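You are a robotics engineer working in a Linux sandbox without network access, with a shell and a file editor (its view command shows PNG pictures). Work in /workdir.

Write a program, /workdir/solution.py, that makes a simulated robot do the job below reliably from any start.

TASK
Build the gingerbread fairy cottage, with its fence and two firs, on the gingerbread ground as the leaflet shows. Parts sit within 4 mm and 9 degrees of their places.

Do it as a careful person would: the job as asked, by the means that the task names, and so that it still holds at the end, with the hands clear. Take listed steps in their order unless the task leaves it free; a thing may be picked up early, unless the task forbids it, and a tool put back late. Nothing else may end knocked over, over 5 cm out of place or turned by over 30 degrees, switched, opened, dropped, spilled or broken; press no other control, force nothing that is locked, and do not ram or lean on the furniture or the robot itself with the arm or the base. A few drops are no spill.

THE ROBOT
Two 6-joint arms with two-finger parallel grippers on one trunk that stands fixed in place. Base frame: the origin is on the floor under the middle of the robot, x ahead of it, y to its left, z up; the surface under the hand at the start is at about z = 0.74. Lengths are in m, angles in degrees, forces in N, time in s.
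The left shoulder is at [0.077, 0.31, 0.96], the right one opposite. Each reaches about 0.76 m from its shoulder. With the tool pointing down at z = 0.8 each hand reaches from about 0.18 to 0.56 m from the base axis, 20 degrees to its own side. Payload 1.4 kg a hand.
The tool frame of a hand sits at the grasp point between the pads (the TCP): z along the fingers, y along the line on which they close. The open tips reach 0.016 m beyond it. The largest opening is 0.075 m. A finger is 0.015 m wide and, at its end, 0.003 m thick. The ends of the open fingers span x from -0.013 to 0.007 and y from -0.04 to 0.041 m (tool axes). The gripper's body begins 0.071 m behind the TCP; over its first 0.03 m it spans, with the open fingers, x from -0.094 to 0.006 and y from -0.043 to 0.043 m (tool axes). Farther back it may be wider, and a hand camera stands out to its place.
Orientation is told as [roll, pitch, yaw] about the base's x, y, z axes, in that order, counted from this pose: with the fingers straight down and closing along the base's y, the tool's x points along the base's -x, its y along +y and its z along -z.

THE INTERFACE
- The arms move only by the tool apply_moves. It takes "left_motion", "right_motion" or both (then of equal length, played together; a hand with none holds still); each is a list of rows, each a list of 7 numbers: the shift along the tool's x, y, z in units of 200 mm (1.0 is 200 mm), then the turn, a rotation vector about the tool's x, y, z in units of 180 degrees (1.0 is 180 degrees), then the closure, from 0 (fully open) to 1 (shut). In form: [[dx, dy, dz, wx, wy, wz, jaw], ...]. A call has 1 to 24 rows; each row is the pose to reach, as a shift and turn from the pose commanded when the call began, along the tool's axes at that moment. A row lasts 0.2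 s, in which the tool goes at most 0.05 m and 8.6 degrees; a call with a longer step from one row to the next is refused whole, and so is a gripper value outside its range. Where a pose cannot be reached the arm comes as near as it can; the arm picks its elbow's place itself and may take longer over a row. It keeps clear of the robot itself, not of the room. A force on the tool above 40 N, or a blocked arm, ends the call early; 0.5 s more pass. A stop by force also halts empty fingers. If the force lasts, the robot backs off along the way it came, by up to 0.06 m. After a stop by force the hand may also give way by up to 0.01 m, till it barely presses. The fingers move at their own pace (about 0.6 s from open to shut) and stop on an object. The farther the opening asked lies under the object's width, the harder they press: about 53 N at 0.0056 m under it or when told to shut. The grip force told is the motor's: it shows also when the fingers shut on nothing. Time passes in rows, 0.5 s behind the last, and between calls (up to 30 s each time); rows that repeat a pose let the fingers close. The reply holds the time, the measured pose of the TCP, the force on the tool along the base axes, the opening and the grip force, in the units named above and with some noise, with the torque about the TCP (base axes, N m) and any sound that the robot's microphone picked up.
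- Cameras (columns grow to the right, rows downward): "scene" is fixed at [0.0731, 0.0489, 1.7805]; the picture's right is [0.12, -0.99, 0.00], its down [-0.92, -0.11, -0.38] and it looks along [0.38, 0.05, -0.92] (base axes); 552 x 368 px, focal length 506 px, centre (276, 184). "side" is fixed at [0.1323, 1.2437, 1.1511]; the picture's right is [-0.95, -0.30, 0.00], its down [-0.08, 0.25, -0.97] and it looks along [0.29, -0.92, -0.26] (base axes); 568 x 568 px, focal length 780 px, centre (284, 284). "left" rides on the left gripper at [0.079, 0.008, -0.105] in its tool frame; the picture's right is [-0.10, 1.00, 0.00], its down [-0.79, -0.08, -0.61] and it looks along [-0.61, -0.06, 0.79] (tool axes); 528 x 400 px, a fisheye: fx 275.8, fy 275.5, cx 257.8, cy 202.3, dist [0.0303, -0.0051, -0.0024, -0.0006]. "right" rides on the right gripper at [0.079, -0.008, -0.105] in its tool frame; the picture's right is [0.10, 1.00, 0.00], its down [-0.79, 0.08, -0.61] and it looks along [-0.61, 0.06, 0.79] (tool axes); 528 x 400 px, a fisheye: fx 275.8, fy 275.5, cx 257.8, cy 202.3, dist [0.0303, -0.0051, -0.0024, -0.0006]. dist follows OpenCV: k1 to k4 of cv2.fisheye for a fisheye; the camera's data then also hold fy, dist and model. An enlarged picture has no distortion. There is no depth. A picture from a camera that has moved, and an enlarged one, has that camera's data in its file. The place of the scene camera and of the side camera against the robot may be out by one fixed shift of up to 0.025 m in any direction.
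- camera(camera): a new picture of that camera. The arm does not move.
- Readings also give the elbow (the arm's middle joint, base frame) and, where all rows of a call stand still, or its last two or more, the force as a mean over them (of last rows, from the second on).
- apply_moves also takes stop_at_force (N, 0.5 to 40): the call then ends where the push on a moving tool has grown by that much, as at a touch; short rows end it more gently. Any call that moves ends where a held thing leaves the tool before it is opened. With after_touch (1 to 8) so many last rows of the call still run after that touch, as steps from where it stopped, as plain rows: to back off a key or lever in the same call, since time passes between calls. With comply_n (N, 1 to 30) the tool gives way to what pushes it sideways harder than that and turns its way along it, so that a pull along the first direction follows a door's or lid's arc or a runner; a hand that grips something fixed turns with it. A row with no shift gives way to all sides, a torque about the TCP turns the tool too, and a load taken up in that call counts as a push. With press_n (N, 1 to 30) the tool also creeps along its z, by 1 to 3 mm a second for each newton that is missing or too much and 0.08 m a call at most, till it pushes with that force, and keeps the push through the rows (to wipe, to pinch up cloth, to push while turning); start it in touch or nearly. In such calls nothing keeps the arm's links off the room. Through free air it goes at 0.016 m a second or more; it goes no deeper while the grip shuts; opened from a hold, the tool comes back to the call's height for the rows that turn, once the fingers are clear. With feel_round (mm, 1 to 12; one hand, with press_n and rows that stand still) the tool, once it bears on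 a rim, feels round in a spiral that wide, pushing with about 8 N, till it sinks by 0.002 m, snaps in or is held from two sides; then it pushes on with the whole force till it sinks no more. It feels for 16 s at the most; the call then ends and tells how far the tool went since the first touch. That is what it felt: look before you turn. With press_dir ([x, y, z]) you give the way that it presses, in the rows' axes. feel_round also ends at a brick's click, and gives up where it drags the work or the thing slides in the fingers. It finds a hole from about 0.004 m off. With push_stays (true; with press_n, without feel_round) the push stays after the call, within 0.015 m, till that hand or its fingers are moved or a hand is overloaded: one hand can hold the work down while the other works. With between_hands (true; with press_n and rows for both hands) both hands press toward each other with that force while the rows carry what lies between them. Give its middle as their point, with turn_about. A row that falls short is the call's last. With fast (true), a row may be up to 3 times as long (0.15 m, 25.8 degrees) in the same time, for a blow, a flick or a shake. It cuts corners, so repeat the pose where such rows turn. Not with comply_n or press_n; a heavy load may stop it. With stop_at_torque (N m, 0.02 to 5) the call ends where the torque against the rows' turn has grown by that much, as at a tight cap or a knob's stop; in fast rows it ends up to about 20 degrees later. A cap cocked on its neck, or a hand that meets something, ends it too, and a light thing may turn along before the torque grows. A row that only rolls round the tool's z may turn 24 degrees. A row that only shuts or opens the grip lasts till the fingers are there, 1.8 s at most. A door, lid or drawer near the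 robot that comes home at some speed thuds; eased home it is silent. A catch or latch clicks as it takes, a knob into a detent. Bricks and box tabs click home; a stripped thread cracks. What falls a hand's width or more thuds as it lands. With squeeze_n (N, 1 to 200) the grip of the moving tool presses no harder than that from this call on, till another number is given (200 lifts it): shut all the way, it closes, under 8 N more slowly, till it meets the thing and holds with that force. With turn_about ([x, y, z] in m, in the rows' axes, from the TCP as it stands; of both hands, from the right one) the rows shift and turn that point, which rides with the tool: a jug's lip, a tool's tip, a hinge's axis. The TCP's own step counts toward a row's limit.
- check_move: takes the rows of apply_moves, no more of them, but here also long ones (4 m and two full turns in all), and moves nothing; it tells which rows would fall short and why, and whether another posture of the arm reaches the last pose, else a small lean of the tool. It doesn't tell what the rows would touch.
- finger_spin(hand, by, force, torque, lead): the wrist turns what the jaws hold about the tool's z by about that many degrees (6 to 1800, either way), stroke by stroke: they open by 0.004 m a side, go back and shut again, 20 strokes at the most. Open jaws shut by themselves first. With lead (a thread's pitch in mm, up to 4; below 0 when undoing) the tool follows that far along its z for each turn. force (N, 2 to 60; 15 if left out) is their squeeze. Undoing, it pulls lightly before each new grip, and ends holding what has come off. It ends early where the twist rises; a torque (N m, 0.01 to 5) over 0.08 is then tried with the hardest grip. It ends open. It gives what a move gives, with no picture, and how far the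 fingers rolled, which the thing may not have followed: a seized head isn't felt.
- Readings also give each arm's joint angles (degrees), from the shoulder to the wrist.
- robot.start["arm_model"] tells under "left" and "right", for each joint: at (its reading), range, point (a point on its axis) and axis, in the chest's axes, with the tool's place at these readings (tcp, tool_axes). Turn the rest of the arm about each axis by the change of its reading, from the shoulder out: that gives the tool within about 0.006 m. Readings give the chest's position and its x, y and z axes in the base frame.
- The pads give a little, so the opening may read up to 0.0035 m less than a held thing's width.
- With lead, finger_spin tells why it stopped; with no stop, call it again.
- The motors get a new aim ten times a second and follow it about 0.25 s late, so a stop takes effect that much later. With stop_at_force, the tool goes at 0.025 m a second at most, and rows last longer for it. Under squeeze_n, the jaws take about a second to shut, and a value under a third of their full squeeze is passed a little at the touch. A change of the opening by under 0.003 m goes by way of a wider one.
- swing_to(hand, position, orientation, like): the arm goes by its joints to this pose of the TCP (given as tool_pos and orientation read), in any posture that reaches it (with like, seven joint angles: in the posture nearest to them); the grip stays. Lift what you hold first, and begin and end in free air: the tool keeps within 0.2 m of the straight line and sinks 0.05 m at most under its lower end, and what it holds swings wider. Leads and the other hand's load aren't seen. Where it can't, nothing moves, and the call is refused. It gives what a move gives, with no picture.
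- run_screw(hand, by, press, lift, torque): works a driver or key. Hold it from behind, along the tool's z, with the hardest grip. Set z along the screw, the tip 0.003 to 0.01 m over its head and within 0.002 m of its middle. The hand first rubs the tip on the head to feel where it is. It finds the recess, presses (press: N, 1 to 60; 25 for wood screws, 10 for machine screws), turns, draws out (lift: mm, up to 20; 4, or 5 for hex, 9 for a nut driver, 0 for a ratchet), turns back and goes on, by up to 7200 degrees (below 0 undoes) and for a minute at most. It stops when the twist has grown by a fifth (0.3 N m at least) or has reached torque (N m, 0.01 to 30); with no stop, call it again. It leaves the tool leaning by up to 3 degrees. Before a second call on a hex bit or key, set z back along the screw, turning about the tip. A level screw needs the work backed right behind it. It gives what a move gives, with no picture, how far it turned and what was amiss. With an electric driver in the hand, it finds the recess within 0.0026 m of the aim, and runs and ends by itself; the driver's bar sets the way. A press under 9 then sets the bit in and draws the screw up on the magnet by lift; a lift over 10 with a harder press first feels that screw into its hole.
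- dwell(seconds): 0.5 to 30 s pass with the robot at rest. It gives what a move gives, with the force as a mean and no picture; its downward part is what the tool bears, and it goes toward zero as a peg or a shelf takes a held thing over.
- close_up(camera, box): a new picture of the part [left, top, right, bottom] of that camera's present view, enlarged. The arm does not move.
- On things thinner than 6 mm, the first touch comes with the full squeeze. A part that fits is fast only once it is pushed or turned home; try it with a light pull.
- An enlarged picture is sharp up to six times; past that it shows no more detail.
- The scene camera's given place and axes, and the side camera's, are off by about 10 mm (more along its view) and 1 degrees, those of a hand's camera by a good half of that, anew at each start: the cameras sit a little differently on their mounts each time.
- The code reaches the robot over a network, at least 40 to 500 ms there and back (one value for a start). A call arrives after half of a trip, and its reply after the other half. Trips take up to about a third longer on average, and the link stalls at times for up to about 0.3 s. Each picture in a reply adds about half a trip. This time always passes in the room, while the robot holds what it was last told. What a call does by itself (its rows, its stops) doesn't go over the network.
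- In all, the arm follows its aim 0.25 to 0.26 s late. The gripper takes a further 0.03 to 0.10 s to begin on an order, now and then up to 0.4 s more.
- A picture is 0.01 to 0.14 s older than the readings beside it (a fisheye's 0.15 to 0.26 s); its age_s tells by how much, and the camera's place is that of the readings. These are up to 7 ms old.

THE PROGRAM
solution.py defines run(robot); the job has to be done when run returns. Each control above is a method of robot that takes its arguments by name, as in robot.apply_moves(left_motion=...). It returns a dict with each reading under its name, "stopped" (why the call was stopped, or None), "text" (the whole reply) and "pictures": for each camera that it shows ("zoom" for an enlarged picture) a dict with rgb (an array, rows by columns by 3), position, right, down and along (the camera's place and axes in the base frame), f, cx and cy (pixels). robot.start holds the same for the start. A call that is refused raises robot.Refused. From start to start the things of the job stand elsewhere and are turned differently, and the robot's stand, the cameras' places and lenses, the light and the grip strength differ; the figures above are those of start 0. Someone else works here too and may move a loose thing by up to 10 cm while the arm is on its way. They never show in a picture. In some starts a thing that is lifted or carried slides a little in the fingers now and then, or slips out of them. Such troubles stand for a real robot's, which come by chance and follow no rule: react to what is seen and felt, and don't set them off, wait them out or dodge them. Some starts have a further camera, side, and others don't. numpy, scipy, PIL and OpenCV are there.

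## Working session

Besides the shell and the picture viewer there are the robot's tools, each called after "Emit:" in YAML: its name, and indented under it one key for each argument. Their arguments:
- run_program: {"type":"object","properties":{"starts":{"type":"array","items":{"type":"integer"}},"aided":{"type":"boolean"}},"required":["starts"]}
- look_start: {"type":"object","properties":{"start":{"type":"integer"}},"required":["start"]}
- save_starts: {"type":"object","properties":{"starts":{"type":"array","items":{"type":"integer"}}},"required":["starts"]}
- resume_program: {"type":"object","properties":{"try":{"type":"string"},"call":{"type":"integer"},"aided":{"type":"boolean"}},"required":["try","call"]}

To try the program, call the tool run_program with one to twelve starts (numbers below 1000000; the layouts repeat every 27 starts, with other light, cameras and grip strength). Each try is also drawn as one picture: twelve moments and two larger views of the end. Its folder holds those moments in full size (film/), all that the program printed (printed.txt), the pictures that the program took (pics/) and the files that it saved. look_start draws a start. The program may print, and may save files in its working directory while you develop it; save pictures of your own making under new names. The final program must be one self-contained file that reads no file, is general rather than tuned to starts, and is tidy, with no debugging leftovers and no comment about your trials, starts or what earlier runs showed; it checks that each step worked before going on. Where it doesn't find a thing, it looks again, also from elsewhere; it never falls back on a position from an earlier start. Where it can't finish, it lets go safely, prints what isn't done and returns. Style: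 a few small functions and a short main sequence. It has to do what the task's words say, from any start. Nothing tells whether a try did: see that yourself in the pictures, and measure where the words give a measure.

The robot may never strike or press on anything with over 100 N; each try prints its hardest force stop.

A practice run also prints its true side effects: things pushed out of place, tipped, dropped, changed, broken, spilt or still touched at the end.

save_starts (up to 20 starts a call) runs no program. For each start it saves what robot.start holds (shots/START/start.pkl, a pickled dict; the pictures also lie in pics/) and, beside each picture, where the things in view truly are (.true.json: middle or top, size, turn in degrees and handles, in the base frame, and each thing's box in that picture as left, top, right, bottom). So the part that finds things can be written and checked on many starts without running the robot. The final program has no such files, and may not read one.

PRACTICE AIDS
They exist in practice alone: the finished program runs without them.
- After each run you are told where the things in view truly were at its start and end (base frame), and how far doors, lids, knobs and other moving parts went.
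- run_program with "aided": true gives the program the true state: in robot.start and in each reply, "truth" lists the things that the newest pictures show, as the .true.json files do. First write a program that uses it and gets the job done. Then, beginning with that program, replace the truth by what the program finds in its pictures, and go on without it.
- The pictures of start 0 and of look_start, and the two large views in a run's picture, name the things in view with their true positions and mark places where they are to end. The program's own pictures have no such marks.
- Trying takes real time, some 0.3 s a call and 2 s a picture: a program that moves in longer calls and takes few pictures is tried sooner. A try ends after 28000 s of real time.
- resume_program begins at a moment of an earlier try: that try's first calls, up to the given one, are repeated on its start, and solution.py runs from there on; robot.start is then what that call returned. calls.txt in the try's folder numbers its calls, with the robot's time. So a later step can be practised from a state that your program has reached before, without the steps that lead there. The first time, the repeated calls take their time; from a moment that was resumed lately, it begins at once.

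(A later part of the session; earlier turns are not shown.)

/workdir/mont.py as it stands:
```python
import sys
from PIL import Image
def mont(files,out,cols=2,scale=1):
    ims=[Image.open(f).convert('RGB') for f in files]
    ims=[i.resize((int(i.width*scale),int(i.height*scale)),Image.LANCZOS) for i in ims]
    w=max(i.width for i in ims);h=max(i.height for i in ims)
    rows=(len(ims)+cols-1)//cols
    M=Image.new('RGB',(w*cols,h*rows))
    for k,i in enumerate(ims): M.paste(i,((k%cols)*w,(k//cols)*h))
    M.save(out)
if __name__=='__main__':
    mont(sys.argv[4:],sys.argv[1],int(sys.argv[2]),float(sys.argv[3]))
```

View /workdir/v/a.png

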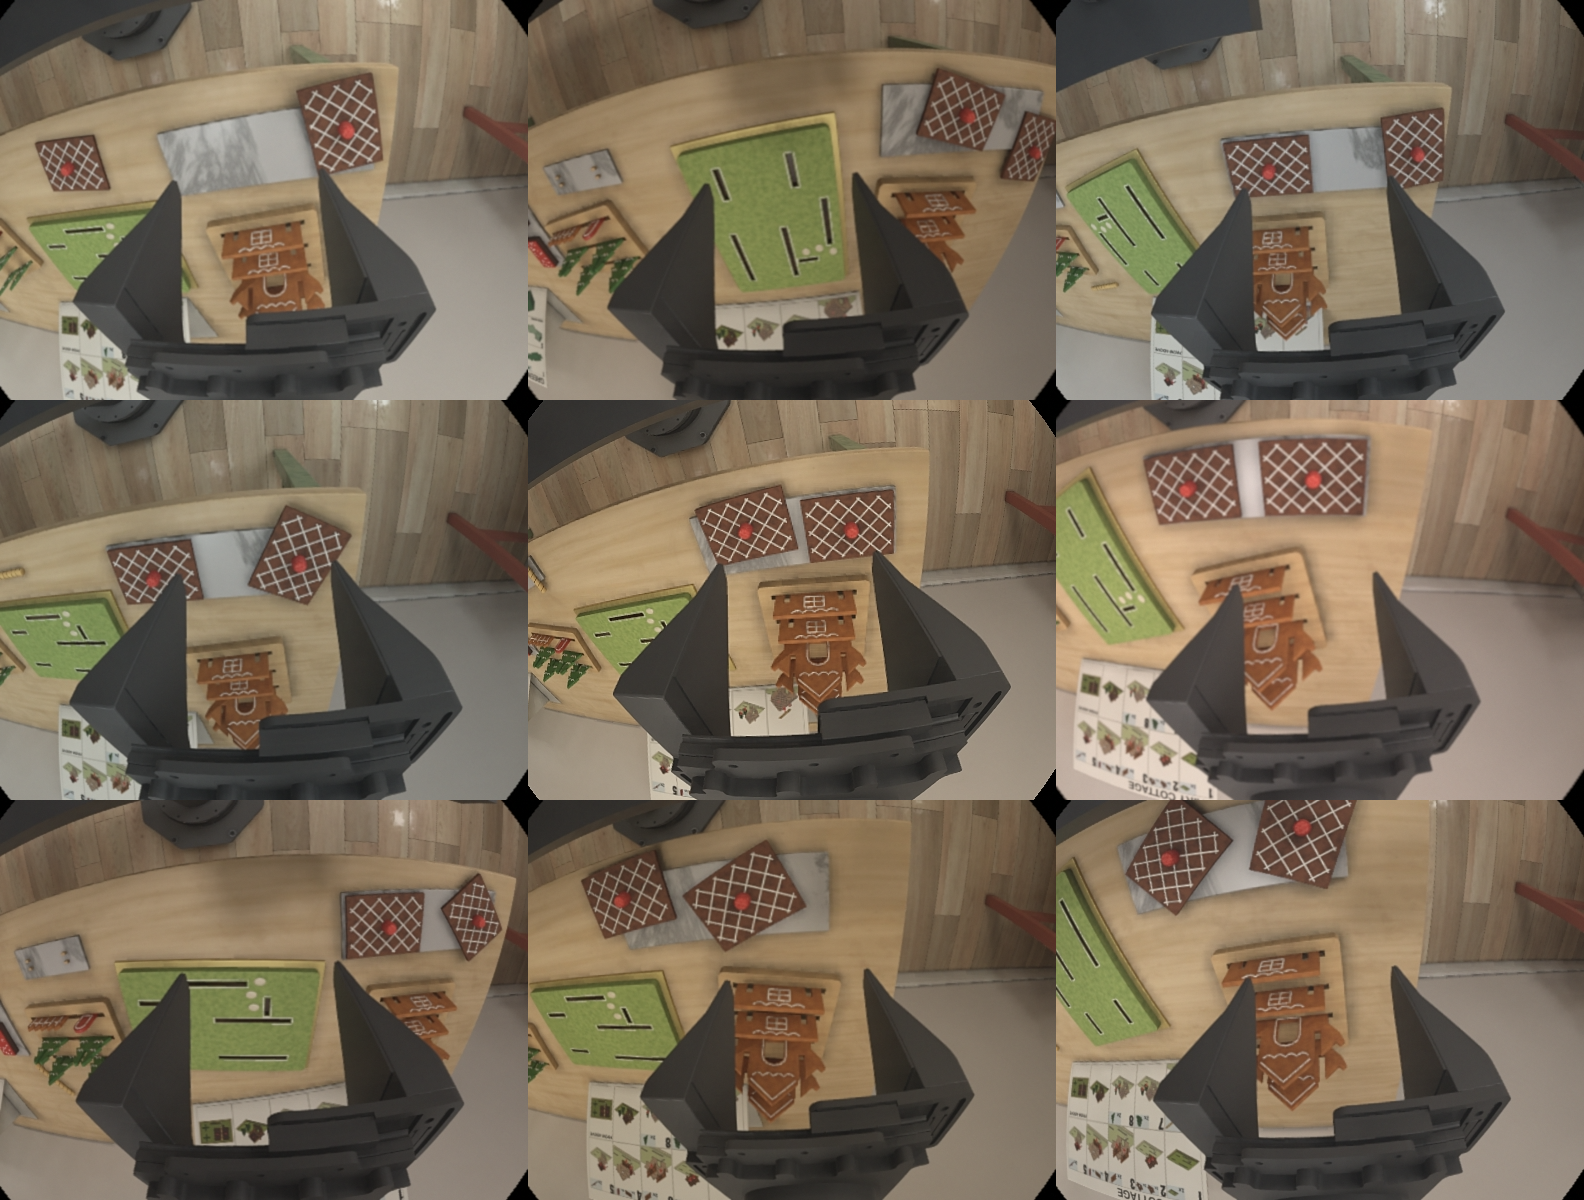

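```bash
cd /workdir
cat > solution.py <<'E'
import numpy as np, time, os
def run(robot):
    print(os.getcwd(), os.listdir('.'))
    t=time.time()
    r=robot.apply_moves(left_motion=[[0,0,0,0,0,0,0]]*2)
    print(time.time()-t, r['text'], list(r), list(r['pictures']))
    t=time.time()
    r=robot.apply_moves(left_motion=[[-0.1*i,0,0,0,0,0,0] for i in range(1,6)])
    print(time.time()-t, r['text'], list(r['pictures']))
    r=robot.dwell(seconds=1)
    print(r['text'])
    r=robot.check_move(left_motion=[[-0.2*i,0,0,0,0,0,0] for i in range(1,10)])
    print(r)
    t=time.time()
    r=robot.swing_to(hand='left',position=[0.4,0.2,0.95],orientation=[0,0,45])
    print(time.time()-t, r['text'], list(r['pictures']))
    r=robot.dwell(seconds=1)
    print(r['text'])
    r=robot.apply_moves(left_motion=[[0,0,0,0,0,0,0]]*2)
    print(r['text'])
    t=time.time()
    r=robot.camera(camera='left')
    print(time.time()-t, r['text'], list(r), {k:v for k,v in r['pictures']['left'].items() if k!='rgb'})
    t=time.time()
    r=robot.close_up(camera='left',box=[132,50,396,250])
    print(time.time()-t, r['text'], list(r), {k:v for k,v in r['pictures']['zoom'].items() if k!='rgb'}, r['pictures']['zoom']['rgb'].shape)
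    r=robot.close_up(camera='left',box=[0,0,200,100])
    print(time.time()-t, r['text'], list(r), {k:v for k,v in r['pictures']['zoom'].items() if k!='rgb'}, r['pictures']['zoom']['rgb'].shape)
    r=robot.close_up(camera='left',box=[0,0,528,400])
    print(time.time()-t, r['text'], list(r), {k:v for k,v in r['pictures']['zoom'].items() if k!='rgb'}, r['pictures']['zoom']['rgb'].shape)
E
```

```text
(no output)
```

Emit:
run_program:
  starts: [0]

```text
start 0: the program ran to its end; ended at 13 s after 11 calls; force stops 0; side effects: none; picture: runs/004_start0/film.png
truly, at the start (base frame, m): gingerbread ground middle [0.47, 0.077, 0.751], turned -9.0 degrees; doorway gable middle [0.563, 0.382, 0.811], turned -111.0 degrees; window gable middle [0.61, 0.365, 0.811], turned -111.0 degrees; cottage door middle [0.451, -0.148, 0.775], turned -95.0 degrees; cottage fence middle [0.442, -0.245, 0.771], turned -95.0 degrees; cottage wall middle [0.465, 0.419, 0.776], turned -111.0 degrees; forked fir half middle [0.5, -0.163, 0.788], turned -95.0 degrees; pointed fir half middle [0.55, -0.168, 0.792], turned -95.0 degrees; cottage wall middle [0.512, 0.402, 0.776], turned -111.0 degrees; forked fir half middle [0.49, -0.267, 0.788], turned -95.0 degrees; pointed fir half middle [0.54, -0.271, 0.792], turned -95.0 degrees; cottage roof middle [0.326, 0.446, 0.76], turned 2.0 degrees; cottage roof middle [0.331, 0.296, 0.76], turned 2.0 degrees; wafer ridge roll middle [0.301, -0.168, 0.752], turned 88.0 degrees; marble roof board middle [0.329, 0.371, 0.744], turned -88.0 degrees; moss brownie middle [0.388, -0.43, 0.758], turned -90.0 degrees
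truly, at the end (base frame, m): gingerbread ground middle [0.47, 0.077, 0.751], turned -9.0 degrees; doorway gable middle [0.563, 0.382, 0.811], turned -111.0 degrees; window gable middle [0.61, 0.365, 0.811], turned -111.0 degrees; cottage door middle [0.451, -0.148, 0.775], turned -95.0 degrees; cottage fence middle [0.442, -0.245, 0.771], turned -95.0 degrees; cottage wall middle [0.465, 0.419, 0.776], turned -111.0 degrees; forked fir half middle [0.5, -0.163, 0.788], turned -95.0 degrees; pointed fir half middle [0.55, -0.168, 0.792], turned -95.0 degrees; cottage wall middle [0.512, 0.402, 0.776], turned -111.0 degrees; forked fir half middle [0.49, -0.267, 0.788], turned -95.0 degrees; pointed fir half middle [0.54, -0.271, 0.792], turned -95.0 degrees; cottage roof middle [0.326, 0.446, 0.76], turned 2.0 degrees; cottage roof middle [0.331, 0.296, 0.76], turned 2.0 degrees; wafer ridge roll middle [0.301, -0.168, 0.752], turned 88.0 degrees; moss brownie middle [0.388, -0.43, 0.758], turned -90.0 degrees; marble roof board middle [0.329, 0.371, 0.744], turned -88.0 degrees
0.3255, 1.2242]
chest position: [0.0002, -0.0001, 0.96]
chest axes: [[1.0, 0.0, 0.0], [0.0, 1.0, 0.0], [0.0, 0.0, 1.0]]
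t: 10.4
left_tool_pos: [0.4008, 0.199, 0.9494]
left_orientation: [-0.3, 0.1, 44.6]
left_contact_force: [1.5, -0.3, 0.1]
left_mean force: [1.27, -0.28, -0.1]
left_moment: [-0.02, 0.0, 0.0]
left_width: 0.0749
left_finger_force: 0.0
left_joint angles: [10.5, 23.6, 0.0, 83.0, 73.2, 89.7, 55.2]
left_elbow: [0.1845, 0.2761, 1.2009]
right_tool_pos: [0.2537, -0.4742, 0.9603]
right_orientation: [-0.4, 0.5, 0.1]
right_contact_force: [0.1, -0.8, 0.0]
right_mean force: [-0.1, 0.13, 0.1]
right_moment: [0.0, 0.02, 0.0]
right_width: 0.0751
right_finger_force: 0.1
right_joint angles: [-35.9, 5.2, 0.0, 103.7, 71.2, 90.6, -36.0]
right_elbow: [0.0931, -0.3255, 1.2242]
left joints allow a turn about the tool's z of: [180.0, -60.0]
chest position: [0.0002, -0.0001, 0.96]
chest axes: [[1.0, 0.0, 0.0], [0.0, 1.0, 0.0], [0.0, 0.0, 1.0]]
2.7109122276306152 taken ['stopped', 'text', 'taken', 'pictures'] {'position': array([0.3386, 0.1495, 1.0541]), 'right': array([-0.6304,  0.7762, -0.0071]), 'down': array([0.6117, 0.5024, 0.6111]), 'along': array([ 0.4779,  0.3809, -0.7915]), 'f': 275.8, 'cx': 257.8, 'cy': 202.3, 'fy': 275.5, 'dist': array([ 0.0303, -0.0051, -0.0024, -0.0006]), 'model': 'fisheye', 'age_s': 0.166}
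2.4807868003845215 1.66 times; it has an f, cx and cy of its own ['stopped', 'text', '1.66 times; it has an f, cx and cy of its own', 'pictures'] {'position': array([0.3386, 0.1495, 1.0541]), 'right': array([-0.6304,  0.7762, -0.0071]), 'down': array([0.6117, 0.5024, 0.6111]), 'along': array([ 0.4779,  0.3809, -0.7915]), 'f': 458.4, 'cx': 249.2, 'cy': 374.1, 'age_s': 0.186} (528, 528, 3)
5.251961946487427 1.00 times; it has an f, cx and cy of its own ['stopped', 'text', '1.00 times; it has an f, cx and cy of its own', 'pictures'] {'position': array([0.3386, 0.1495, 1.0541]), 'right': array([-0.6304,  0.7762, -0.007 ]), 'down': array([0.6117, 0.5024, 0.6111]), 'along': array([ 0.4778,  0.381 , -0.7915]), 'f': 274.6, 'cx': 588.7, 'cy': 588.7, 'age_s': 0.183} (528, 528, 3)
7.7102320194244385 0.45 times; it has an f, cx and cy of its own ['stopped', 'text', '0.45 times; it has an f, cx and cy of its own', 'pictures'] {'position': array([0.3386, 0.1495, 1.0541]), 'right': array([-0.6304,  0.7761, -0.007 ]), 'down': array([0.6117, 0.5024, 0.6111]), 'along': array([ 0.4778,  0.381 , -0.7915]), 'f': 123.1, 'cx': 263.8, 'cy': 263.8, 'age_s': 0.173} (528, 528, 3)
```

```bash
cd /workdir; cat runs/004_start0/printed.txt | grep -v '^right_' ; cat runs/004_start0/calls.txt; ls runs/004_start0/pics
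```

```text
/workdir/runs/004_start0 ['.link', 'solution.py', 'printed.txt', 'pics']
1.1676087379455566 t: 1.2
left_tool_pos: [0.2692, 0.454, 0.959]
left_orientation: [0.7, 0.1, 0.1]
left_contact_force: [0.4, -0.2, 0.5]
left_mean force: [0.01, 0.23, 0.34]
left_moment: [0.01, -0.01, 0.02]
left_width: 0.0749
left_finger_force: 0.1
left_joint angles: [-31.0, 5.2, 0.0, 103.9, 70.6, 90.7, -30.8]
left_elbow: [0.098, 0.3219, 1.2241]
left joints allow a turn about the tool's z of: [90.0, -160.0]
chest position: [0.0002, -0.0001, 0.96]
chest axes: [[1.0, 0.0, 0.0], [0.0, 1.0, 0.0], [0.0, 0.0, 1.0]] ['stopped', 'text', 't', 'left_tool_pos', 'left_orientation', 'left_contact_force', 'left_mean force', 'left_moment', 'left_width', 'left_finger_force', 'left_joint angles', 'left_elbow', 'right_tool_pos', 'right_orientation', 'right_contact_force', 'right_mean force', 'right_moment', 'right_width', 'right_finger_force', 'right_joint angles', 'right_elbow', "left joints allow a turn about the tool's z of", 'chest position', 'chest axes', 'pictures'] []
1.8925080299377441 t: 3.1
left_tool_pos: [0.3664, 0.4554, 0.9593]
left_orientation: [0.6, 0.0, 0.2]
left_contact_force: [-5.9, -2.7, -2.8]
left_moment: [-0.04, -0.07, 0.02]
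left_width: 0.0749
left_finger_force: 0.0
left_joint angles: [-23.7, 24.7, 0.0, 79.2, 76.0, 90.5, -23.5]
left_elbow: [0.1803, 0.3529, 1.1993]
left joints allow a turn about the tool's z of: [90.0, -150.0]
chest position: [0.0002, -0.0001, 0.96]
chest axes: [[1.0, 0.0, 0.0], [0.0, 1.0, 0.0], [0.0, 0.0, 1.0]] []
t: 5.1
left_tool_pos: [0.3676, 0.4546, 0.96]
left_orientation: [0.6, -0.1, 0.1]
left_contact_force: [-2.5, 0.2, -1.3]
left_mean force: [-1.58, -0.58, -0.47]
left_moment: [0.03, 0.0, -0.01]
left_width: 0.0749
left_finger_force: 0.0
left_joint angles: [-23.5, 24.7, 0.0, 79.0, 75.9, 90.5, -23.5]
left_elbow: [0.1803, 0.3529, 1.1993]
chest position: [0.0002, -0.0001, 0.96]
chest axes: [[1.0, 0.0, 0.0], [0.0, 1.0, 0.0], [0.0, 0.0, 1.0]]
{'stopped': None, 'text': 'left hand would fall short: row 2, 3, 4, 5, 6, 7, 8, 9 (row 2: joint 4 at its end (1 is at the shoulder); short by 0.005 m and 0.0 degrees; no clear posture reaches the last pose from here)', 'left hand would fall short': 'row 2, 3, 4, 5, 6, 7, 8, 9 (row 2: joint 4 at its end (1 is at the shoulder); short by 0.005 m and 0.0 degrees; no clear posture reaches the last pose from here)', 'pictures': {}}
1.6652932167053223 t: 7.1
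left_tool_pos: [0.4012, 0.1994, 0.9495]
left_orientation: [-0.4, 0.1, 44.7]
left_contact_force: [2.2, -0.8, 1.4]
left_moment: [0.03, -0.01, -0.06]
left_width: 0.0749
left_finger_force: 0.0
left_joint angles: [10.4, 23.6, 0.0, 83.0, 73.2, 89.7, 55.2]
left_elbow: [0.1845, 0.2761, 1.2009]
chest position: [0.0002, -0.0002, 0.96]
chest axes: [[1.0, -0.0001, 0.0], [0.0001, 1.0, 0.0], [0.0, 0.0, 1.0]] []
t: 9.1
left_tool_pos: [0.4008, 0.199, 0.9494]
left_orientation: [-0.3, 0.1, 44.6]
left_contact_force: [0.8, -0.5, 0.1]
left_mean force: [1.18, -0.4, 0.07]
left_moment: [-0.01, -0.02, 0.0]
left_width: 0.0749
left_finger_force: 0.0
left_joint angles: [10.5, 23.6, 0.0, 83.0, 73.2, 89.7, 55.2]
left_elbow: [0.1845, 0.2761, 1.2009]
chest position: [0.0002, -0.0001, 0.96]
chest axes: [[1.0, 0.0, 0.0], [0.0, 1.0, 0.0], [0.0, 0.0, 1.0]]
t: 10.4
left_tool_pos: [0.4008, 0.199, 0.9494]
left_orientation: [-0.3, 0.1, 44.6]
left_contact_force: [1.5, -0.3, 0.1]
left_mean force: [1.27, -0.28, -0.1]
left_moment: [-0.02, 0.0, 0.0]
left_width: 0.0749
left_finger_force: 0.0
left_joint angles: [10.5, 23.6, 0.0, 83.0, 73.2, 89.7, 55.2]
left_elbow: [0.1845, 0.2761, 1.2009]
left joints allow a turn about the tool's z of: [180.0, -60.0]
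chest position: [0.0002, -0.0001, 0.96]
chest axes: [[1.0, 0.0, 0.0], [0.0, 1.0, 0.0], [0.0, 0.0, 1.0]]
2.7109122276306152 taken ['stopped', 'text', 'taken', 'pictures'] {'position': array([0.3386, 0.1495, 1.0541]), 'right': array([-0.6304,  0.7762, -0.0071]), 'down': array([0.6117, 0.5024, 0.6111]), 'along': array([ 0.4779,  0.3809, -0.7915]), 'f': 275.8, 'cx': 257.8, 'cy': 202.3, 'fy': 275.5, 'dist': array([ 0.0303, -0.0051, -0.0024, -0.0006]), 'model': 'fisheye', 'age_s': 0.166}
2.4807868003845215 1.66 times; it has an f, cx and cy of its own ['stopped', 'text', '1.66 times; it has an f, cx and cy of its own', 'pictures'] {'position': array([0.3386, 0.1495, 1.0541]), 'right': array([-0.6304,  0.7762, -0.0071]), 'down': array([0.6117, 0.5024, 0.6111]), 'along': array([ 0.4779,  0.3809, -0.7915]), 'f': 458.4, 'cx': 249.2, 'cy': 374.1, 'age_s': 0.186} (528, 528, 3)
5.251961946487427 1.00 times; it has an f, cx and cy of its own ['stopped', 'text', '1.00 times; it has an f, cx and cy of its own', 'pictures'] {'position': array([0.3386, 0.1495, 1.0541]), 'right': array([-0.6304,  0.7762, -0.007 ]), 'down': array([0.6117, 0.5024, 0.6111]), 'along': array([ 0.4778,  0.381 , -0.7915]), 'f': 274.6, 'cx': 588.7, 'cy': 588.7, 'age_s': 0.183} (528, 528, 3)
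7.7102320194244385 0.45 times; it has an f, cx and cy of its own ['stopped', 'text', '0.45 times; it has an f, cx and cy of its own', 'pictures'] {'position': array([0.3386, 0.1495, 1.0541]), 'right': array([-0.6304,  0.7761, -0.007 ]), 'down': array([0.6117, 0.5024, 0.6111]), 'along': array([ 0.4778,  0.381 , -0.7915]), 'f': 123.1, 'cx': 263.8, 'cy': 263.8, 'age_s': 0.173} (528, 528, 3)
1 1.2 s apply_moves
2 3.1 s apply_moves
3 5.1 s dwell
4 5.5 s check_move
5 7.1 s swing_to
6 9.1 s dwell
7 10.4 s apply_moves
8 10.9 s camera
9 11.5 s close_up
10 12.2 s close_up
11 12.9 s close_up
000_left.json
000_left.png
000_right.json
000_right.png
000_scene.json
000_scene.png
000_side.json
000_side.png
010_left.json
010_left.png
011_zoom.json
011_zoom.png
012_zoom.json
012_zoom.png
013_zoom.json
013_zoom.png
```

```bash
cd /workdir; mkdir -p dev; cat > dev/kin.py <<'E'
import numpy as np
from scipy.spatial.transform import Rotation as Rot
R0=np.diag([-1.,1,-1])
def rot(v): return Rot.from_rotvec(v).as_matrix()
def rx(a): return rot([np.radians(a),0,0])
def ry(a): return rot([0,np.radians(a),0])
def rz(a): return rot([0,0,np.radians(a)])
def pose(R=np.eye(3),p=(0,0,0)):
    T=np.eye(4);T[:3,:3]=R;T[:3,3]=p;return T
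def inv(T): return pose(T[:3,:3].T,-T[:3,:3].T@T[:3,3])
def from_rpy(p,o): return pose(Rot.from_euler('xyz',o,degrees=True).as_matrix()@R0,p)
def to_rpy(T): return Rot.from_matrix(T[:3,:3]@R0).as_euler('xyz',degrees=True)
SIGN={'left':1,'right':-1}
LIM=np.array([[-148,173],[-88,118],[2,175],[-88,88],[2,178],[-118,118]],float)
L1,L2,BEND,L3,L4,OFF=0.264,np.hypot(.245,.06),np.degrees(np.arctan2(.06,.245)),0.074,0.1665,0.044
def fk(hand,q):
    s=SIGN[hand]
    T=pose(rz(-s*q[0]),(0.06,0.3*s,0.96))@pose(ry(q[1]),(0.02,0,0))@pose(ry(q[2]),(0,0,L1))@pose(ry(q[3]),(-.06,0,.245))
    T=T@pose(rx(-s*(q[4]-90)),(0,0,L3))@pose(rz(-s*q[5]))@pose(p=(OFF,0,L4))
    return T
def ik(hand,T):
    s=SIGN[hand]
    W=T[:3,3]-L4*T[:3,2]-OFF*T[:3,0]-(0.06,0.3*s,0.96)
    a=np.degrees(np.arctan2(W[1],W[0]))
    R=rz(-a)@T[:3,:3]
    z=R[:,2]
    pitch=np.degrees(np.arctan2(z[0],z[2]))%360
    lean=np.degrees(np.arcsin(np.clip(-z[1],-1,1)))
    M=(ry(pitch)@rx(lean)).T@R
    roll=np.degrees(np.arctan2(M[1,0],M[0,0]))
    r=np.hypot(W[0],W[1])-0.02-L3*np.sin(np.radians(pitch)); h=W[2]-L3*np.cos(np.radians(pitch))
    c=(r*r+h*h-L1**2-L2**2)/(2*L1*L2)
    if abs(c)>1: return None
    e=np.arccos(c)
    q2=np.degrees(np.arctan2(r,h)-np.arctan2(L2*np.sin(e),L1+L2*np.cos(e)))
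    q3=np.degrees(e)+BEND
    return np.array([-s*a,q2,q3,pitch-q2-q3,90-s*lean,-s*roll])
def margin(hand,T):
    q=ik(hand,T)
    if q is None: return -99
    return min((q-LIM[:,0]).min(),(LIM[:,1]-q).min(),q[2]-BEND-10)
if __name__=='__main__':
    np.set_printoptions(precision=4,suppress=True)
    for h,q,p,o in [('left',[-31.0,5.2,103.9,70.6,90.7,-30.8],[0.2694,0.4539,0.959],[.7,.1,.1]),('left',[10.5,23.6,83.0,73.2,89.7,55.2],[0.4008,0.199,0.9494],[-.3,.1,44.6]),('right',[-35.9,5.2,103.7,71.2,90.5,-36.0],[0.2536,-0.4742,0.9603],[-.3,.5,.1])]:
        T=fk(h,q);print(T[:3,3]-p,to_rpy(T)-o, ik(h,from_rpy(p,o))-q)
    for z in(0.76,0.8,0.85,0.9,0.95):
        print(z,[ (t,max([x for x in np.arange(.2,.9,.002) if margin('left',pose(ry(-t)@rz(90)@R0,(x,.3-.044,z)))>1]).round(3)) for t in (0,5,10,15,20,30,45)])
E
python3 dev/kin.py
```

```text
[-0.0004  0.0003  0.    ] [0.0549 0.0007 0.1025] [ 0.0816  0.0634 -0.0621  0.0259 -0.0476 -0.0205]
[-0.0001  0.0002 -0.0004] [-0.0354  0.0322  0.0991] [ 0.0574  0.0554 -0.1685  0.124   0.0465 -0.0419]
[ 0.0003  0.0001 -0.0002] [-0.0457 -0.1252 -0.0007] [-0.0323  0.0783 -0.1058  0.1554  0.0367 -0.0326]
0.76 [(0, np.float64(0.592)), (5, np.float64(0.612)), (10, np.float64(0.634)), (15, np.float64(0.654)), (20, np.float64(0.674)), (30, np.float64(0.714)), (45, np.float64(0.762))]
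0.8 [(0, np.float64(0.586)), (5, np.float64(0.608)), (10, np.float64(0.628)), (15, np.float64(0.65)), (20, np.float64(0.67)), (30, np.float64(0.71)), (45, np.float64(0.762))]
0.85 [(0, np.float64(0.576)), (5, np.float64(0.598)), (10, np.float64(0.618)), (15, np.float64(0.64)), (20, np.float64(0.662)), (30, np.float64(0.704)), (45, np.float64(0.76))]
0.9 [(0, np.float64(0.554)), (5, np.float64(0.582)), (10, np.float64(0.604)), (15, np.float64(0.626)), (20, np.float64(0.648)), (30, np.float64(0.692)), (45, np.float64(0.75))]
0.95 [(0, np.float64(0.516)), (5, np.float64(0.552)), (10, np.float64(0.582)), (15, np.float64(0.604)), (20, np.float64(0.628)), (30, np.float64(0.674)), (45, np.float64(0.738))]
```

```bash
cd /workdir; cat > dev/util.py <<'E'
import json, numpy as np, cv2
from PIL import Image
from kin import *
np.set_printoptions(precision=4,suppress=True,linewidth=160)
def load(path):
    d=json.load(open(path.replace('.png','.json')))
    d={k:(np.array(v) if isinstance(v,list) else v) for k,v in d.items()}
    d['rgb']=np.array(Image.open(path).convert('RGB'));return d
def camT(p):
    R=np.c_[p['right'],p['down'],p['along']];u,_,v=np.linalg.svd(R)
    return pose(u@v,p['position'])
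def proj(p,X):
    "X in camera frame"
    x,y,z=X[...,0],X[...,1],X[...,2]
    if p.get('model')=='fisheye':
        r=np.hypot(x,y)+1e-12;t=np.arctan2(r,z);k=p['dist'];t2=t*t
        s=t*(1+t2*(k[0]+t2*(k[1]+t2*(k[2]+t2*k[3]))))/r
    else: s=1/z
    return np.stack([p['cx']+p['f']*x*s,p['cy']+p.get('fy',p['f'])*y*s],-1)
def app(T,X): return np.asarray(X)@T[:3,:3].T+T[:3,3]
def rectify(p,Tc,xr,yr,s=5,grid=True):
    "Tc: plane frame in camera; ranges mm; image y up"
    xs=np.arange(xr[0],xr[1],1/s)+.5/s;ys=np.arange(yr[1],yr[0],-1/s)-.5/s
    X,Y=np.meshgrid(xs,ys)
    uv=proj(p,app(Tc,np.stack([X,Y,0*X],-1)/1000)).astype(np.float32)
    im=cv2.remap(p['rgb'],uv[...,0],uv[...,1],cv2.INTER_CUBIC)
    if grid:
        o=im.copy()
        for x in range(int(np.ceil(xr[0]/10))*10,int(xr[1]),10):
            u=int((x-xr[0])*s);cv2.line(o,(u,0),(u,im.shape[0]),(0,255,255),1);cv2.putText(im,str(x),(u+1,10),0,.35,(0,0,255));cv2.putText(o,str(x),(u+1,10),0,.35,(0,0,255))
        for y in range(int(np.ceil(yr[0]/10))*10,int(yr[1]),10):
            v=int((yr[1]-y)*s);cv2.line(o,(0,v),(im.shape[1],v),(0,255,255),1);cv2.putText(im,str(y),(0,v-2),0,.35,(0,0,255));cv2.putText(o,str(y),(0,v-2),0,.35,(0,0,255))
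        im=cv2.addWeighted(im,.7,o,.3,0)
    return im
def save(f,im): Image.fromarray(im).save(f)
E
cd dev; python3 - <<'E'
from util import *
p=load('../runs/002_start0/pics/006_zoom.png')
# board corners (px in 1.4x montage)
uv=np.array([[172,406],[475,491],[580,93],[306,23]])/1.4
obj=np.array([[-160,110,-20],[-160,-110,-20],[160,-110,-20],[160,110,-20]])/1000.
K=np.array([[p['f'],0,p['cx']],[0,p['f'],p['cy']],[0,0,1]])
T0=inv(camT(p))@pose(rz(-9),(.47,.077,.762))
ok,r,t=cv2.solvePnP(obj,uv,K,None,cv2.Rodrigues(T0[:3,:3])[0],T0[:3,3].copy().reshape(3,1),True)
T=pose(cv2.Rodrigues(r)[0],t.ravel());print(proj(p,app(T,obj))-uv, inv(T0)@T)
save('../v/a.png',rectify(p,T,(-170,170),(-120,120),4))
E
```

```text
[[ 0.0368 -0.0063]
 [-0.0328 -0.0235]
 [ 0.0884  0.0316]
 [-0.0936  0.0015]] [[ 1.     -0.0067 -0.0026  0.0018]
 [ 0.0066  0.9998 -0.0187  0.0361]
 [ 0.0028  0.0187  0.9998  0.0239]
 [ 0.      0.      0.      1.    ]]
```

View /workdir/v/a.png

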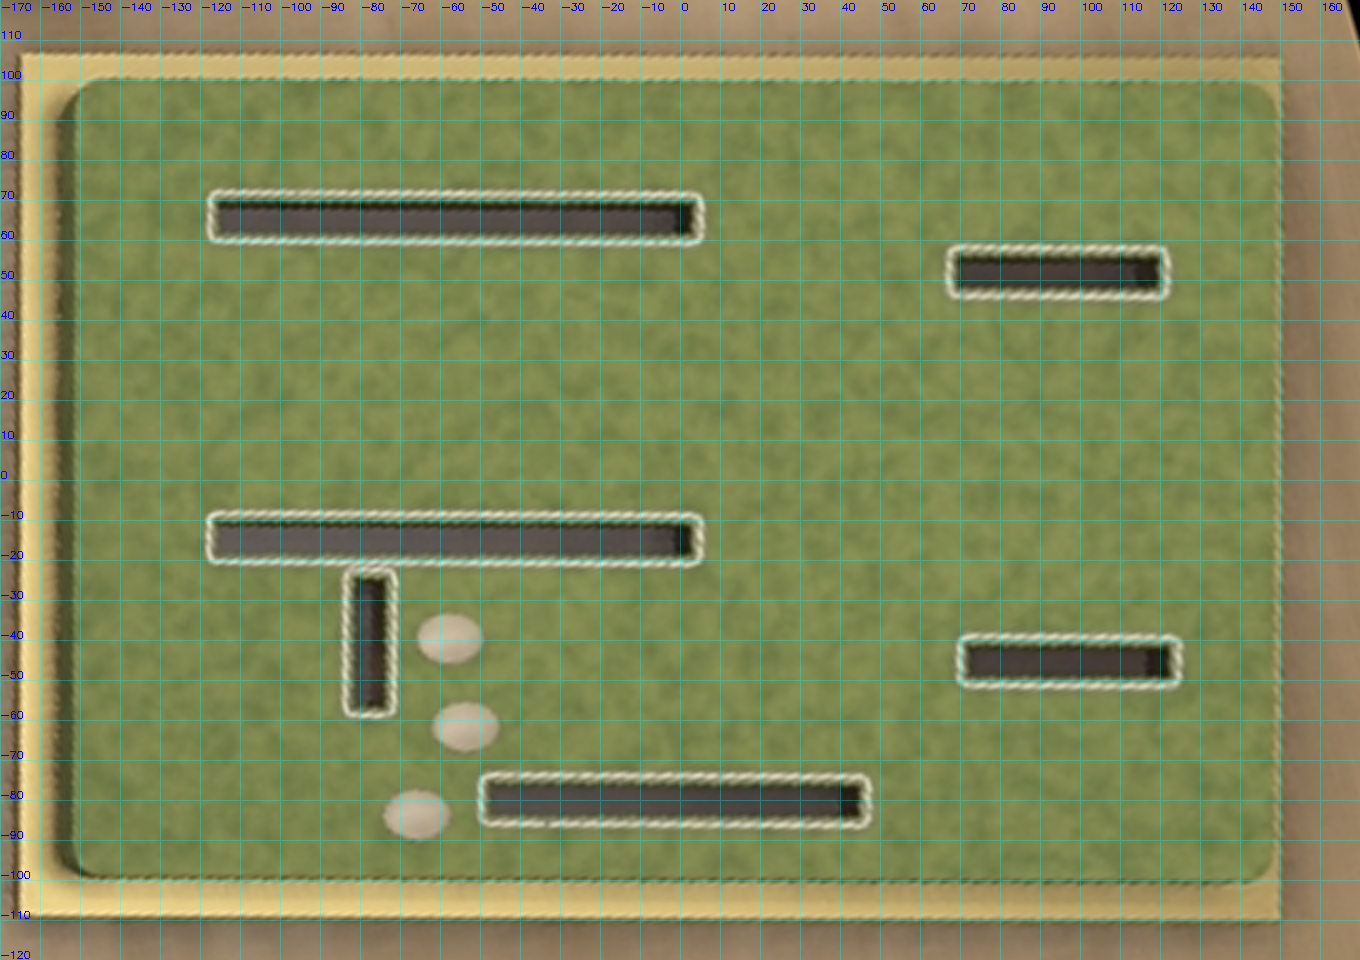

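```bash
cd /workdir/dev; cat > reach.py <<'E'
from util import *
PL={'Wgab':(-55,65,0,.885),'Dgab':(-55,-15,0,.885),'wallA':(-93,25,90,.90),'wallB':(-17,25,90,.90),'door':(-76,-40,90,.83),'fence':(0,-80,0,.82),'fk1':(96,52,0,.85),'fk2':(99,-45,0,.85),'pt1':(96,52,90,.93),'pt2':(99,-45,90,.93)}
def need(hand,p,yaw,maxin=30):
    "min out-of-plane lean"
    for lean in range(0,40,1):
        for t in range(0,maxin+1,5):
            for st in(1,-1):
              for sl in(1,-1):
                for f in(0,180):
                    R=rz(yaw+f)@rx(sl*lean)@ry(st*t)@R0
                    if margin(hand,pose(R,p))>2: return lean,t
    return 99,99
for s in range(14):
    t=json.load(open(f'../shots/{s}/pics/000_scene.true.json'))['things']
    g=t[0];G=pose(rz(g['yaw']),g['centre'])
    o=[]
    for k,(x,y,a,z) in PL.items():
        p=app(G,[x/1e3,y/1e3,0]);p[2]=z
        l=need('left',p,g['yaw']+a); r=need('right',p,g['yaw']+a) if k[0] in'dfp' else None
        o.append(f"{k} L{l[0]}/{l[1]}"+(f" R{r[0]}/{r[1]}" if r else ''))
    print(s,g['centre'][:2],g['yaw'],' | '.join(o))
    o=[]
    for x in t:
        if x.get('size',[0,0])[1]==0.007:
            p=np.array(x['centre']);p[2]=x['foot_top_z'][1]-.015+.015
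            l=need('left' if p[1]>0 else 'right',p,x['yaw']);o.append(f"{x['name'].replace('cottage ','')[:5]} {l[0]}/{l[1]}")
    print('     pick',' | '.join(o))
E
time python3 reach.py
```

```text
0 [0.47, 0.077] -9.0 Wgab L0/0 | Dgab L0/0 | wallA L0/0 | wallB L0/0 | door L0/0 R0/0 | fence L0/5 R0/5 | fk1 L0/20 R28/30 | fk2 L0/25 R5/30 | pt1 L10/15 R36/30 | pt2 L10/30 R15/30
     pick doorw 0/0 | windo 0/15 | door 0/0 | fence 0/0 | wall 0/0 | forke 0/0 | point 0/0 | wall 0/0 | forke 0/0 | point 0/0
1 [0.528, 0.126] -88.0 Wgab L2/30 | Dgab L0/0 | wallA L0/10 | wallB L0/15 | door L0/0 R26/30 | fence L0/0 R0/30 | fk1 L1/30 R9/30 | fk2 L0/10 R0/20 | pt1 L12/30 R25/30 | pt2 L0/20 R0/25
     pick doorw 4/20 | windo 16/30 | door 0/0 | fence 0/0 | wall 0/0 | forke 0/0 | point 0/0 | wall 0/0 | forke 0/0 | point 0/5
2 [0.537, 0.172] -176.0 Wgab L0/30 | Dgab L0/20 | wallA L13/30 | wallB L0/10 | door L5/15 R99/99 | fence L0/0 R99/99 | fk1 L0/0 R0/30 | fk2 L0/0 R20/30 | pt1 L0/0 R6/30 | pt2 L0/0 R28/30
     pick doorw 4/25 | windo 18/15 | door 0/0 | fence 0/0 | wall 0/0 | forke 0/0 | point 6/10 | wall 0/0 | forke 0/0 | point 7/0
3 [0.47, 0.125] 11.0 Wgab L0/0 | Dgab L0/0 | wallA L0/0 | wallB L0/0 | door L0/0 R0/5 | fence L0/5 R0/20 | fk1 L0/10 R99/99 | fk2 L0/25 R33/30 | pt1 L0/10 R38/30 | pt2 L0/20 R27/30
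     pick doorw 0/5 | windo 11/15 | door 0/0 | fence 0/0 | wall 0/0 | forke 0/0 | point 0/0 | wall 0/0 | forke 0/0 | point 0/0
4 [0.522, 0.049] -90.0 Wgab L3/30 | Dgab L0/0 | wallA L0/15 | wallB L0/25 | door L0/0 R7/30 | fence L0/0 R0/10 | fk1 L15/30 R0/25 | fk2 L0/25 R0/0 | pt1 L24/30 R4/30 | pt2 L0/30 R0/15
     pick doorw 23/0 | windo 34/5 | door 0/0 | fence 0/0 | wall 0/0 | forke 0/0 | point 7/5 | wall 6/0 | forke 0/0 | point 6/30
5 [0.526, 0.104] -87.0 Wgab L0/30 | Dgab L0/0 | wallA L0/10 | wallB L0/20 | door L0/0 R20/30 | fence L0/0 R0/25 | fk1 L1/30 R8/30 | fk2 L0/15 R0/10 | pt1 L16/30 R21/30 | pt2 L0/20 R0/25
     pick doorw 0/0 | windo 4/25 | door 0/0 | fence 0/0 | wall 0/0 | forke 0/0 | point 0/10 | wall 0/0 | forke 0/0 | point 0/0
6 [0.402, 0.057] -165.0 Wgab L0/15 | Dgab L0/0 | wallA L0/15 | wallB L0/0 | door L0/0 R0/25 | fence L0/0 R0/20 | fk1 L0/0 R0/0 | fk2 L0/0 R0/0 | pt1 L0/0 R0/0 | pt2 L0/0 R0/5
     pick doorw 0/0 | windo 0/0 | door 0/0 | fence 0/0 | wall 0/0 | forke 0/0 | point 0/0 | wall 0/0 | forke 0/0 | point 0/0
7 [0.495, 0.099] -95.0 Wgab L0/25 | Dgab L0/0 | wallA L0/10 | wallB L0/10 | door L0/0 R16/30 | fence L0/0 R0/20 | fk1 L0/20 R0/30 | fk2 L0/0 R0/5 | pt1 L1/30 R3/30 | pt2 L0/10 R0/15
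     pick doorw 0/15 | windo 12/15 | door 0/0 | fence 0/0 | wall 0/0 | forke 0/0 | point 0/0 | wall 0/0 | forke 0/0 | point 0/0
8 [0.476, 0.065] -93.0 Wgab L0/5 | Dgab L0/0 | wallA L0/5 | wallB L0/10 | door L0/0 R4/30 | fence L0/0 R0/5 | fk1 L0/20 R0/15 | fk2 L0/5 R0/0 | pt1 L5/30 R0/25 | pt2 L0/15 R0/5
     pick doorw 0/0 | windo 0/0 | door 0/0 | fence 0/0 | wall 0/0 | forke 0/0 | point 0/0 | wall 0/0 | forke 0/0 | point 0/0
9 [0.359, -0.022] 11.0 Wgab L0/0 | Dgab L0/0 | wallA L0/0 | wallB L0/0 | door L0/0 R0/0 | fence L0/0 R0/0 | fk1 L0/0 R0/15 | fk2 L0/20 R0/5 | pt1 L0/5 R0/10 | pt2 L0/25 R0/0
     pick doorw 0/0 | windo 0/0 | door 0/0 | fence 0/0 | wall 0/0 | forke 0/0 | point 0/0 | wall 0/0 | forke 0/0 | point 0/0
10 [0.518, 0.013] -88.0 Wgab L0/30 | Dgab L0/0 | wallA L0/15 | wallB L0/25 | door L0/0 R0/30 | fence L0/0 R0/0 | fk1 L22/30 R0/25 | fk2 L0/30 R0/0 | pt1 L31/30 R0/30 | pt2 L7/30 R0/10
     pick doorw 0/0 | windo 9/0 | door 0/0 | fence 0/0 | wall 0/0 | forke 0/0 | point 0/0 | wall 0/0 | forke 0/0 | point 0/0
11 [0.402, 0.006] -91.0 Wgab L0/0 | Dgab L0/0 | wallA L0/0 | wallB L0/5 | door L0/0 R0/0 | fence L0/0 R0/0 | fk1 L0/25 R0/0 | fk2 L0/5 R0/0 | pt1 L2/30 R0/5 | pt2 L0/15 R0/0
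     pick doorw 0/0 | windo 0/0 | door 0/0 | fence 0/0 | wall 0/0 | forke 0/0 | point 0/0 | wall 0/0 | forke 0/0 | point 0/0
12 [0.498, 0.11] -90.0 Wgab L0/10 | Dgab L0/0 | wallA L0/5 | wallB L0/10 | door L0/0 R17/30 | fence L0/0 R0/20 | fk1 L0/20 R0/25 | fk2 L0/0 R0/5 | pt1 L3/30 R9/30 | pt2 L0/15 R0/15
     pick doorw 0/10 | windo 9/30 | door 0/0 | fence 0/0 | wall 0/0 | forke 0/0 | point 0/0 | wall 0/0 | forke 0/0 | point 0/0
13 [0.514, 0.094] -90.0 Wgab L0/30 | Dgab L0/0 | wallA L0/10 | wallB L0/15 | door L0/0 R16/30 | fence L0/0 R0/20 | fk1 L0/30 R0/30 | fk2 L0/10 R0/10 | pt1 L12/30 R11/30 | pt2 L0/20 R0/20
     pick doorw 0/15 | windo 13/5 | door 0/0 | fence 0/0 | wall 0/0 | forke 0/0 | point 0/0 | wall 0/0 | forke 0/0 | point 0/0
real	0m10.544s
user	0m10.624s
sys	0m0.088s
```

```bash
cd /workdir; cat > dev/arm0.py <<'E'
from util import *
import pickle,time
LOG=[]
class Arm:
    def __init__(s,robot,name):
        s.robot=robot;s.name=name;s.take(robot.start);s.cmd=s.T.copy();s.jaw=0
    def take(s,r):
        n=s.name
        s.r=r;s.T=from_rpy(r[n+'_tool_pos'],r[n+'_orientation']);s.q=np.delete(r[n+'_joint angles'],2);s.F=np.array(r[n+'_contact_force']);s.w=r[n+'_width']
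    def path(s,poses,jaw=None,**kw):
        if jaw is not None: s.jaw=jaw
        for i in range(0,len(poses),24):
            rows=[]
            for T in poses[i:i+24]:
                D=inv(s.cmd)@T
                rows.append([*map(float,D[:3,3]/.2),*map(float,Rot.from_matrix(D[:3,:3]).as_rotvec()/np.pi),float(s.jaw)])
            r=s.robot.apply_moves(**{s.name+'_motion':rows},**kw);s.take(r)
            if r['stopped']:
                print('STOP',r['stopped'],'|',r['text'][:300].replace('\n','; '));s.cmd=s.T.copy();break
            s.cmd=poses[i:i+24][-1].copy()
        LOG.append(('move',s.name,s.cmd.copy(),{k:v for k,v in r.items() if k not in('pictures','text')}))
        return r
    def line(s,A,B,step=.045,ang=8):
        v=Rot.from_matrix(B[:3,:3]@A[:3,:3].T).as_rotvec()
        n=int(max(1,np.ceil(np.linalg.norm(B[:3,3]-A[:3,3])/step),np.ceil(np.degrees(np.linalg.norm(v))/ang)))
        return [pose(rot(v*k/n)@A[:3,:3],A[:3,3]+(B[:3,3]-A[:3,3])*k/n) for k in range(1,n+1)]
    def go(s,*Ts,jaw=None,hold=0,step=.045,**kw):
        ps=[];A=s.cmd
        for T in Ts: ps+=s.line(A,T,step);A=T
        return s.path(ps+[ps[-1]]*hold,jaw,**kw)
    def grip(s,jaw,**kw): return s.path([s.cmd],jaw,**kw)
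    def err(s):
        return np.r_[(s.T[:3,3]-s.cmd[:3,3])*1e3,np.degrees(Rot.from_matrix(s.T[:3,:3]@s.cmd[:3,:3].T).as_rotvec())]
    def look(s,tag='',box=None):
        r=s.robot.camera(camera=s.name) if box is None else s.robot.close_up(camera=s.name,box=box)
        p=list(r['pictures'].values())[0]
        LOG.append(('pic',s.name,tag,p,s.T.copy(),s.q.copy(),s.w,r.get('truth')))
        return p
def dump(): pickle.dump(LOG,open('log.pkl','wb'))
def thing(r,name,k=0): return [t for t in r['truth'] if t['name']==name][k]
def down(p,yaw=0,pitch=0,roll=0): return pose(rz(yaw)@ry(-pitch)@rx(roll)@R0,p)
E
cat > solution.py <<'E'
import sys; sys.path.insert(0,'/workdir/dev')
from arm0 import *
def run(robot):
    print('wall start',time.time())
    L=Arm(robot,'left');R=Arm(robot,'right')
    g=thing(robot.start,'gingerbread ground');gx,gy,_=g['centre']
    for dx,dy,z,yaw,pitch in [(-.05,0,.93,0,0),(-.08,.05,.86,-40,0),(-.05,0.0,.86,-100,0),(-.05,.0,.87,30,0),(0,.0,.87,0,25)]:
        L.go(down((gx+dx,gy+dy,z),yaw,pitch),hold=1);print(L.err());L.look('ground')
    L.look('groundzoom',[160,40,360,240])
    # push ground away from its near edge
    ext=abs(np.cos(np.radians(g['yaw'])))*.16+abs(np.sin(np.radians(g['yaw'])))*.11
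    L.go(down((gx-ext-.03,gy,.87),0),jaw=1);L.look('shut')
    L.go(down((gx-ext-.03,gy,.766),0),hold=1);print(L.err(),L.F)
    for k in range(1,6):
        L.go(down((gx-ext-.03+k*.02,gy,.766),0),step=.01,hold=1);print('push',L.err(),L.F)
    L.go(down((gx-ext+.05,gy,.9),0),jaw=0)
    r=robot.camera(camera='scene');print(thing(r,'gingerbread ground'))
    d=thing(robot.start,'cottage fence');x,y,_=d['centre']
    R.go(down((x-.08,y+.04,.9),0),hold=1);R.look('rack')
    R.go(down((x-.06,y+.04,.87),0),jaw=1)
    R.go(down((x-.06,y+.04,.768),0),hold=1)
    for k in range(1,6):
        R.go(down((x-.06+k*.02,y+.04,.768),0),step=.01,hold=1);print('push',R.err(),R.F)
    R.go(down((x+.02,y+.04,.768),0),down((x,y+.04,.9),0),jaw=0)
    r=robot.camera(camera='scene');print(thing(r,'cottage fence'))
    dump();print('wall end',time.time())
E
```

```text
(no output)
```

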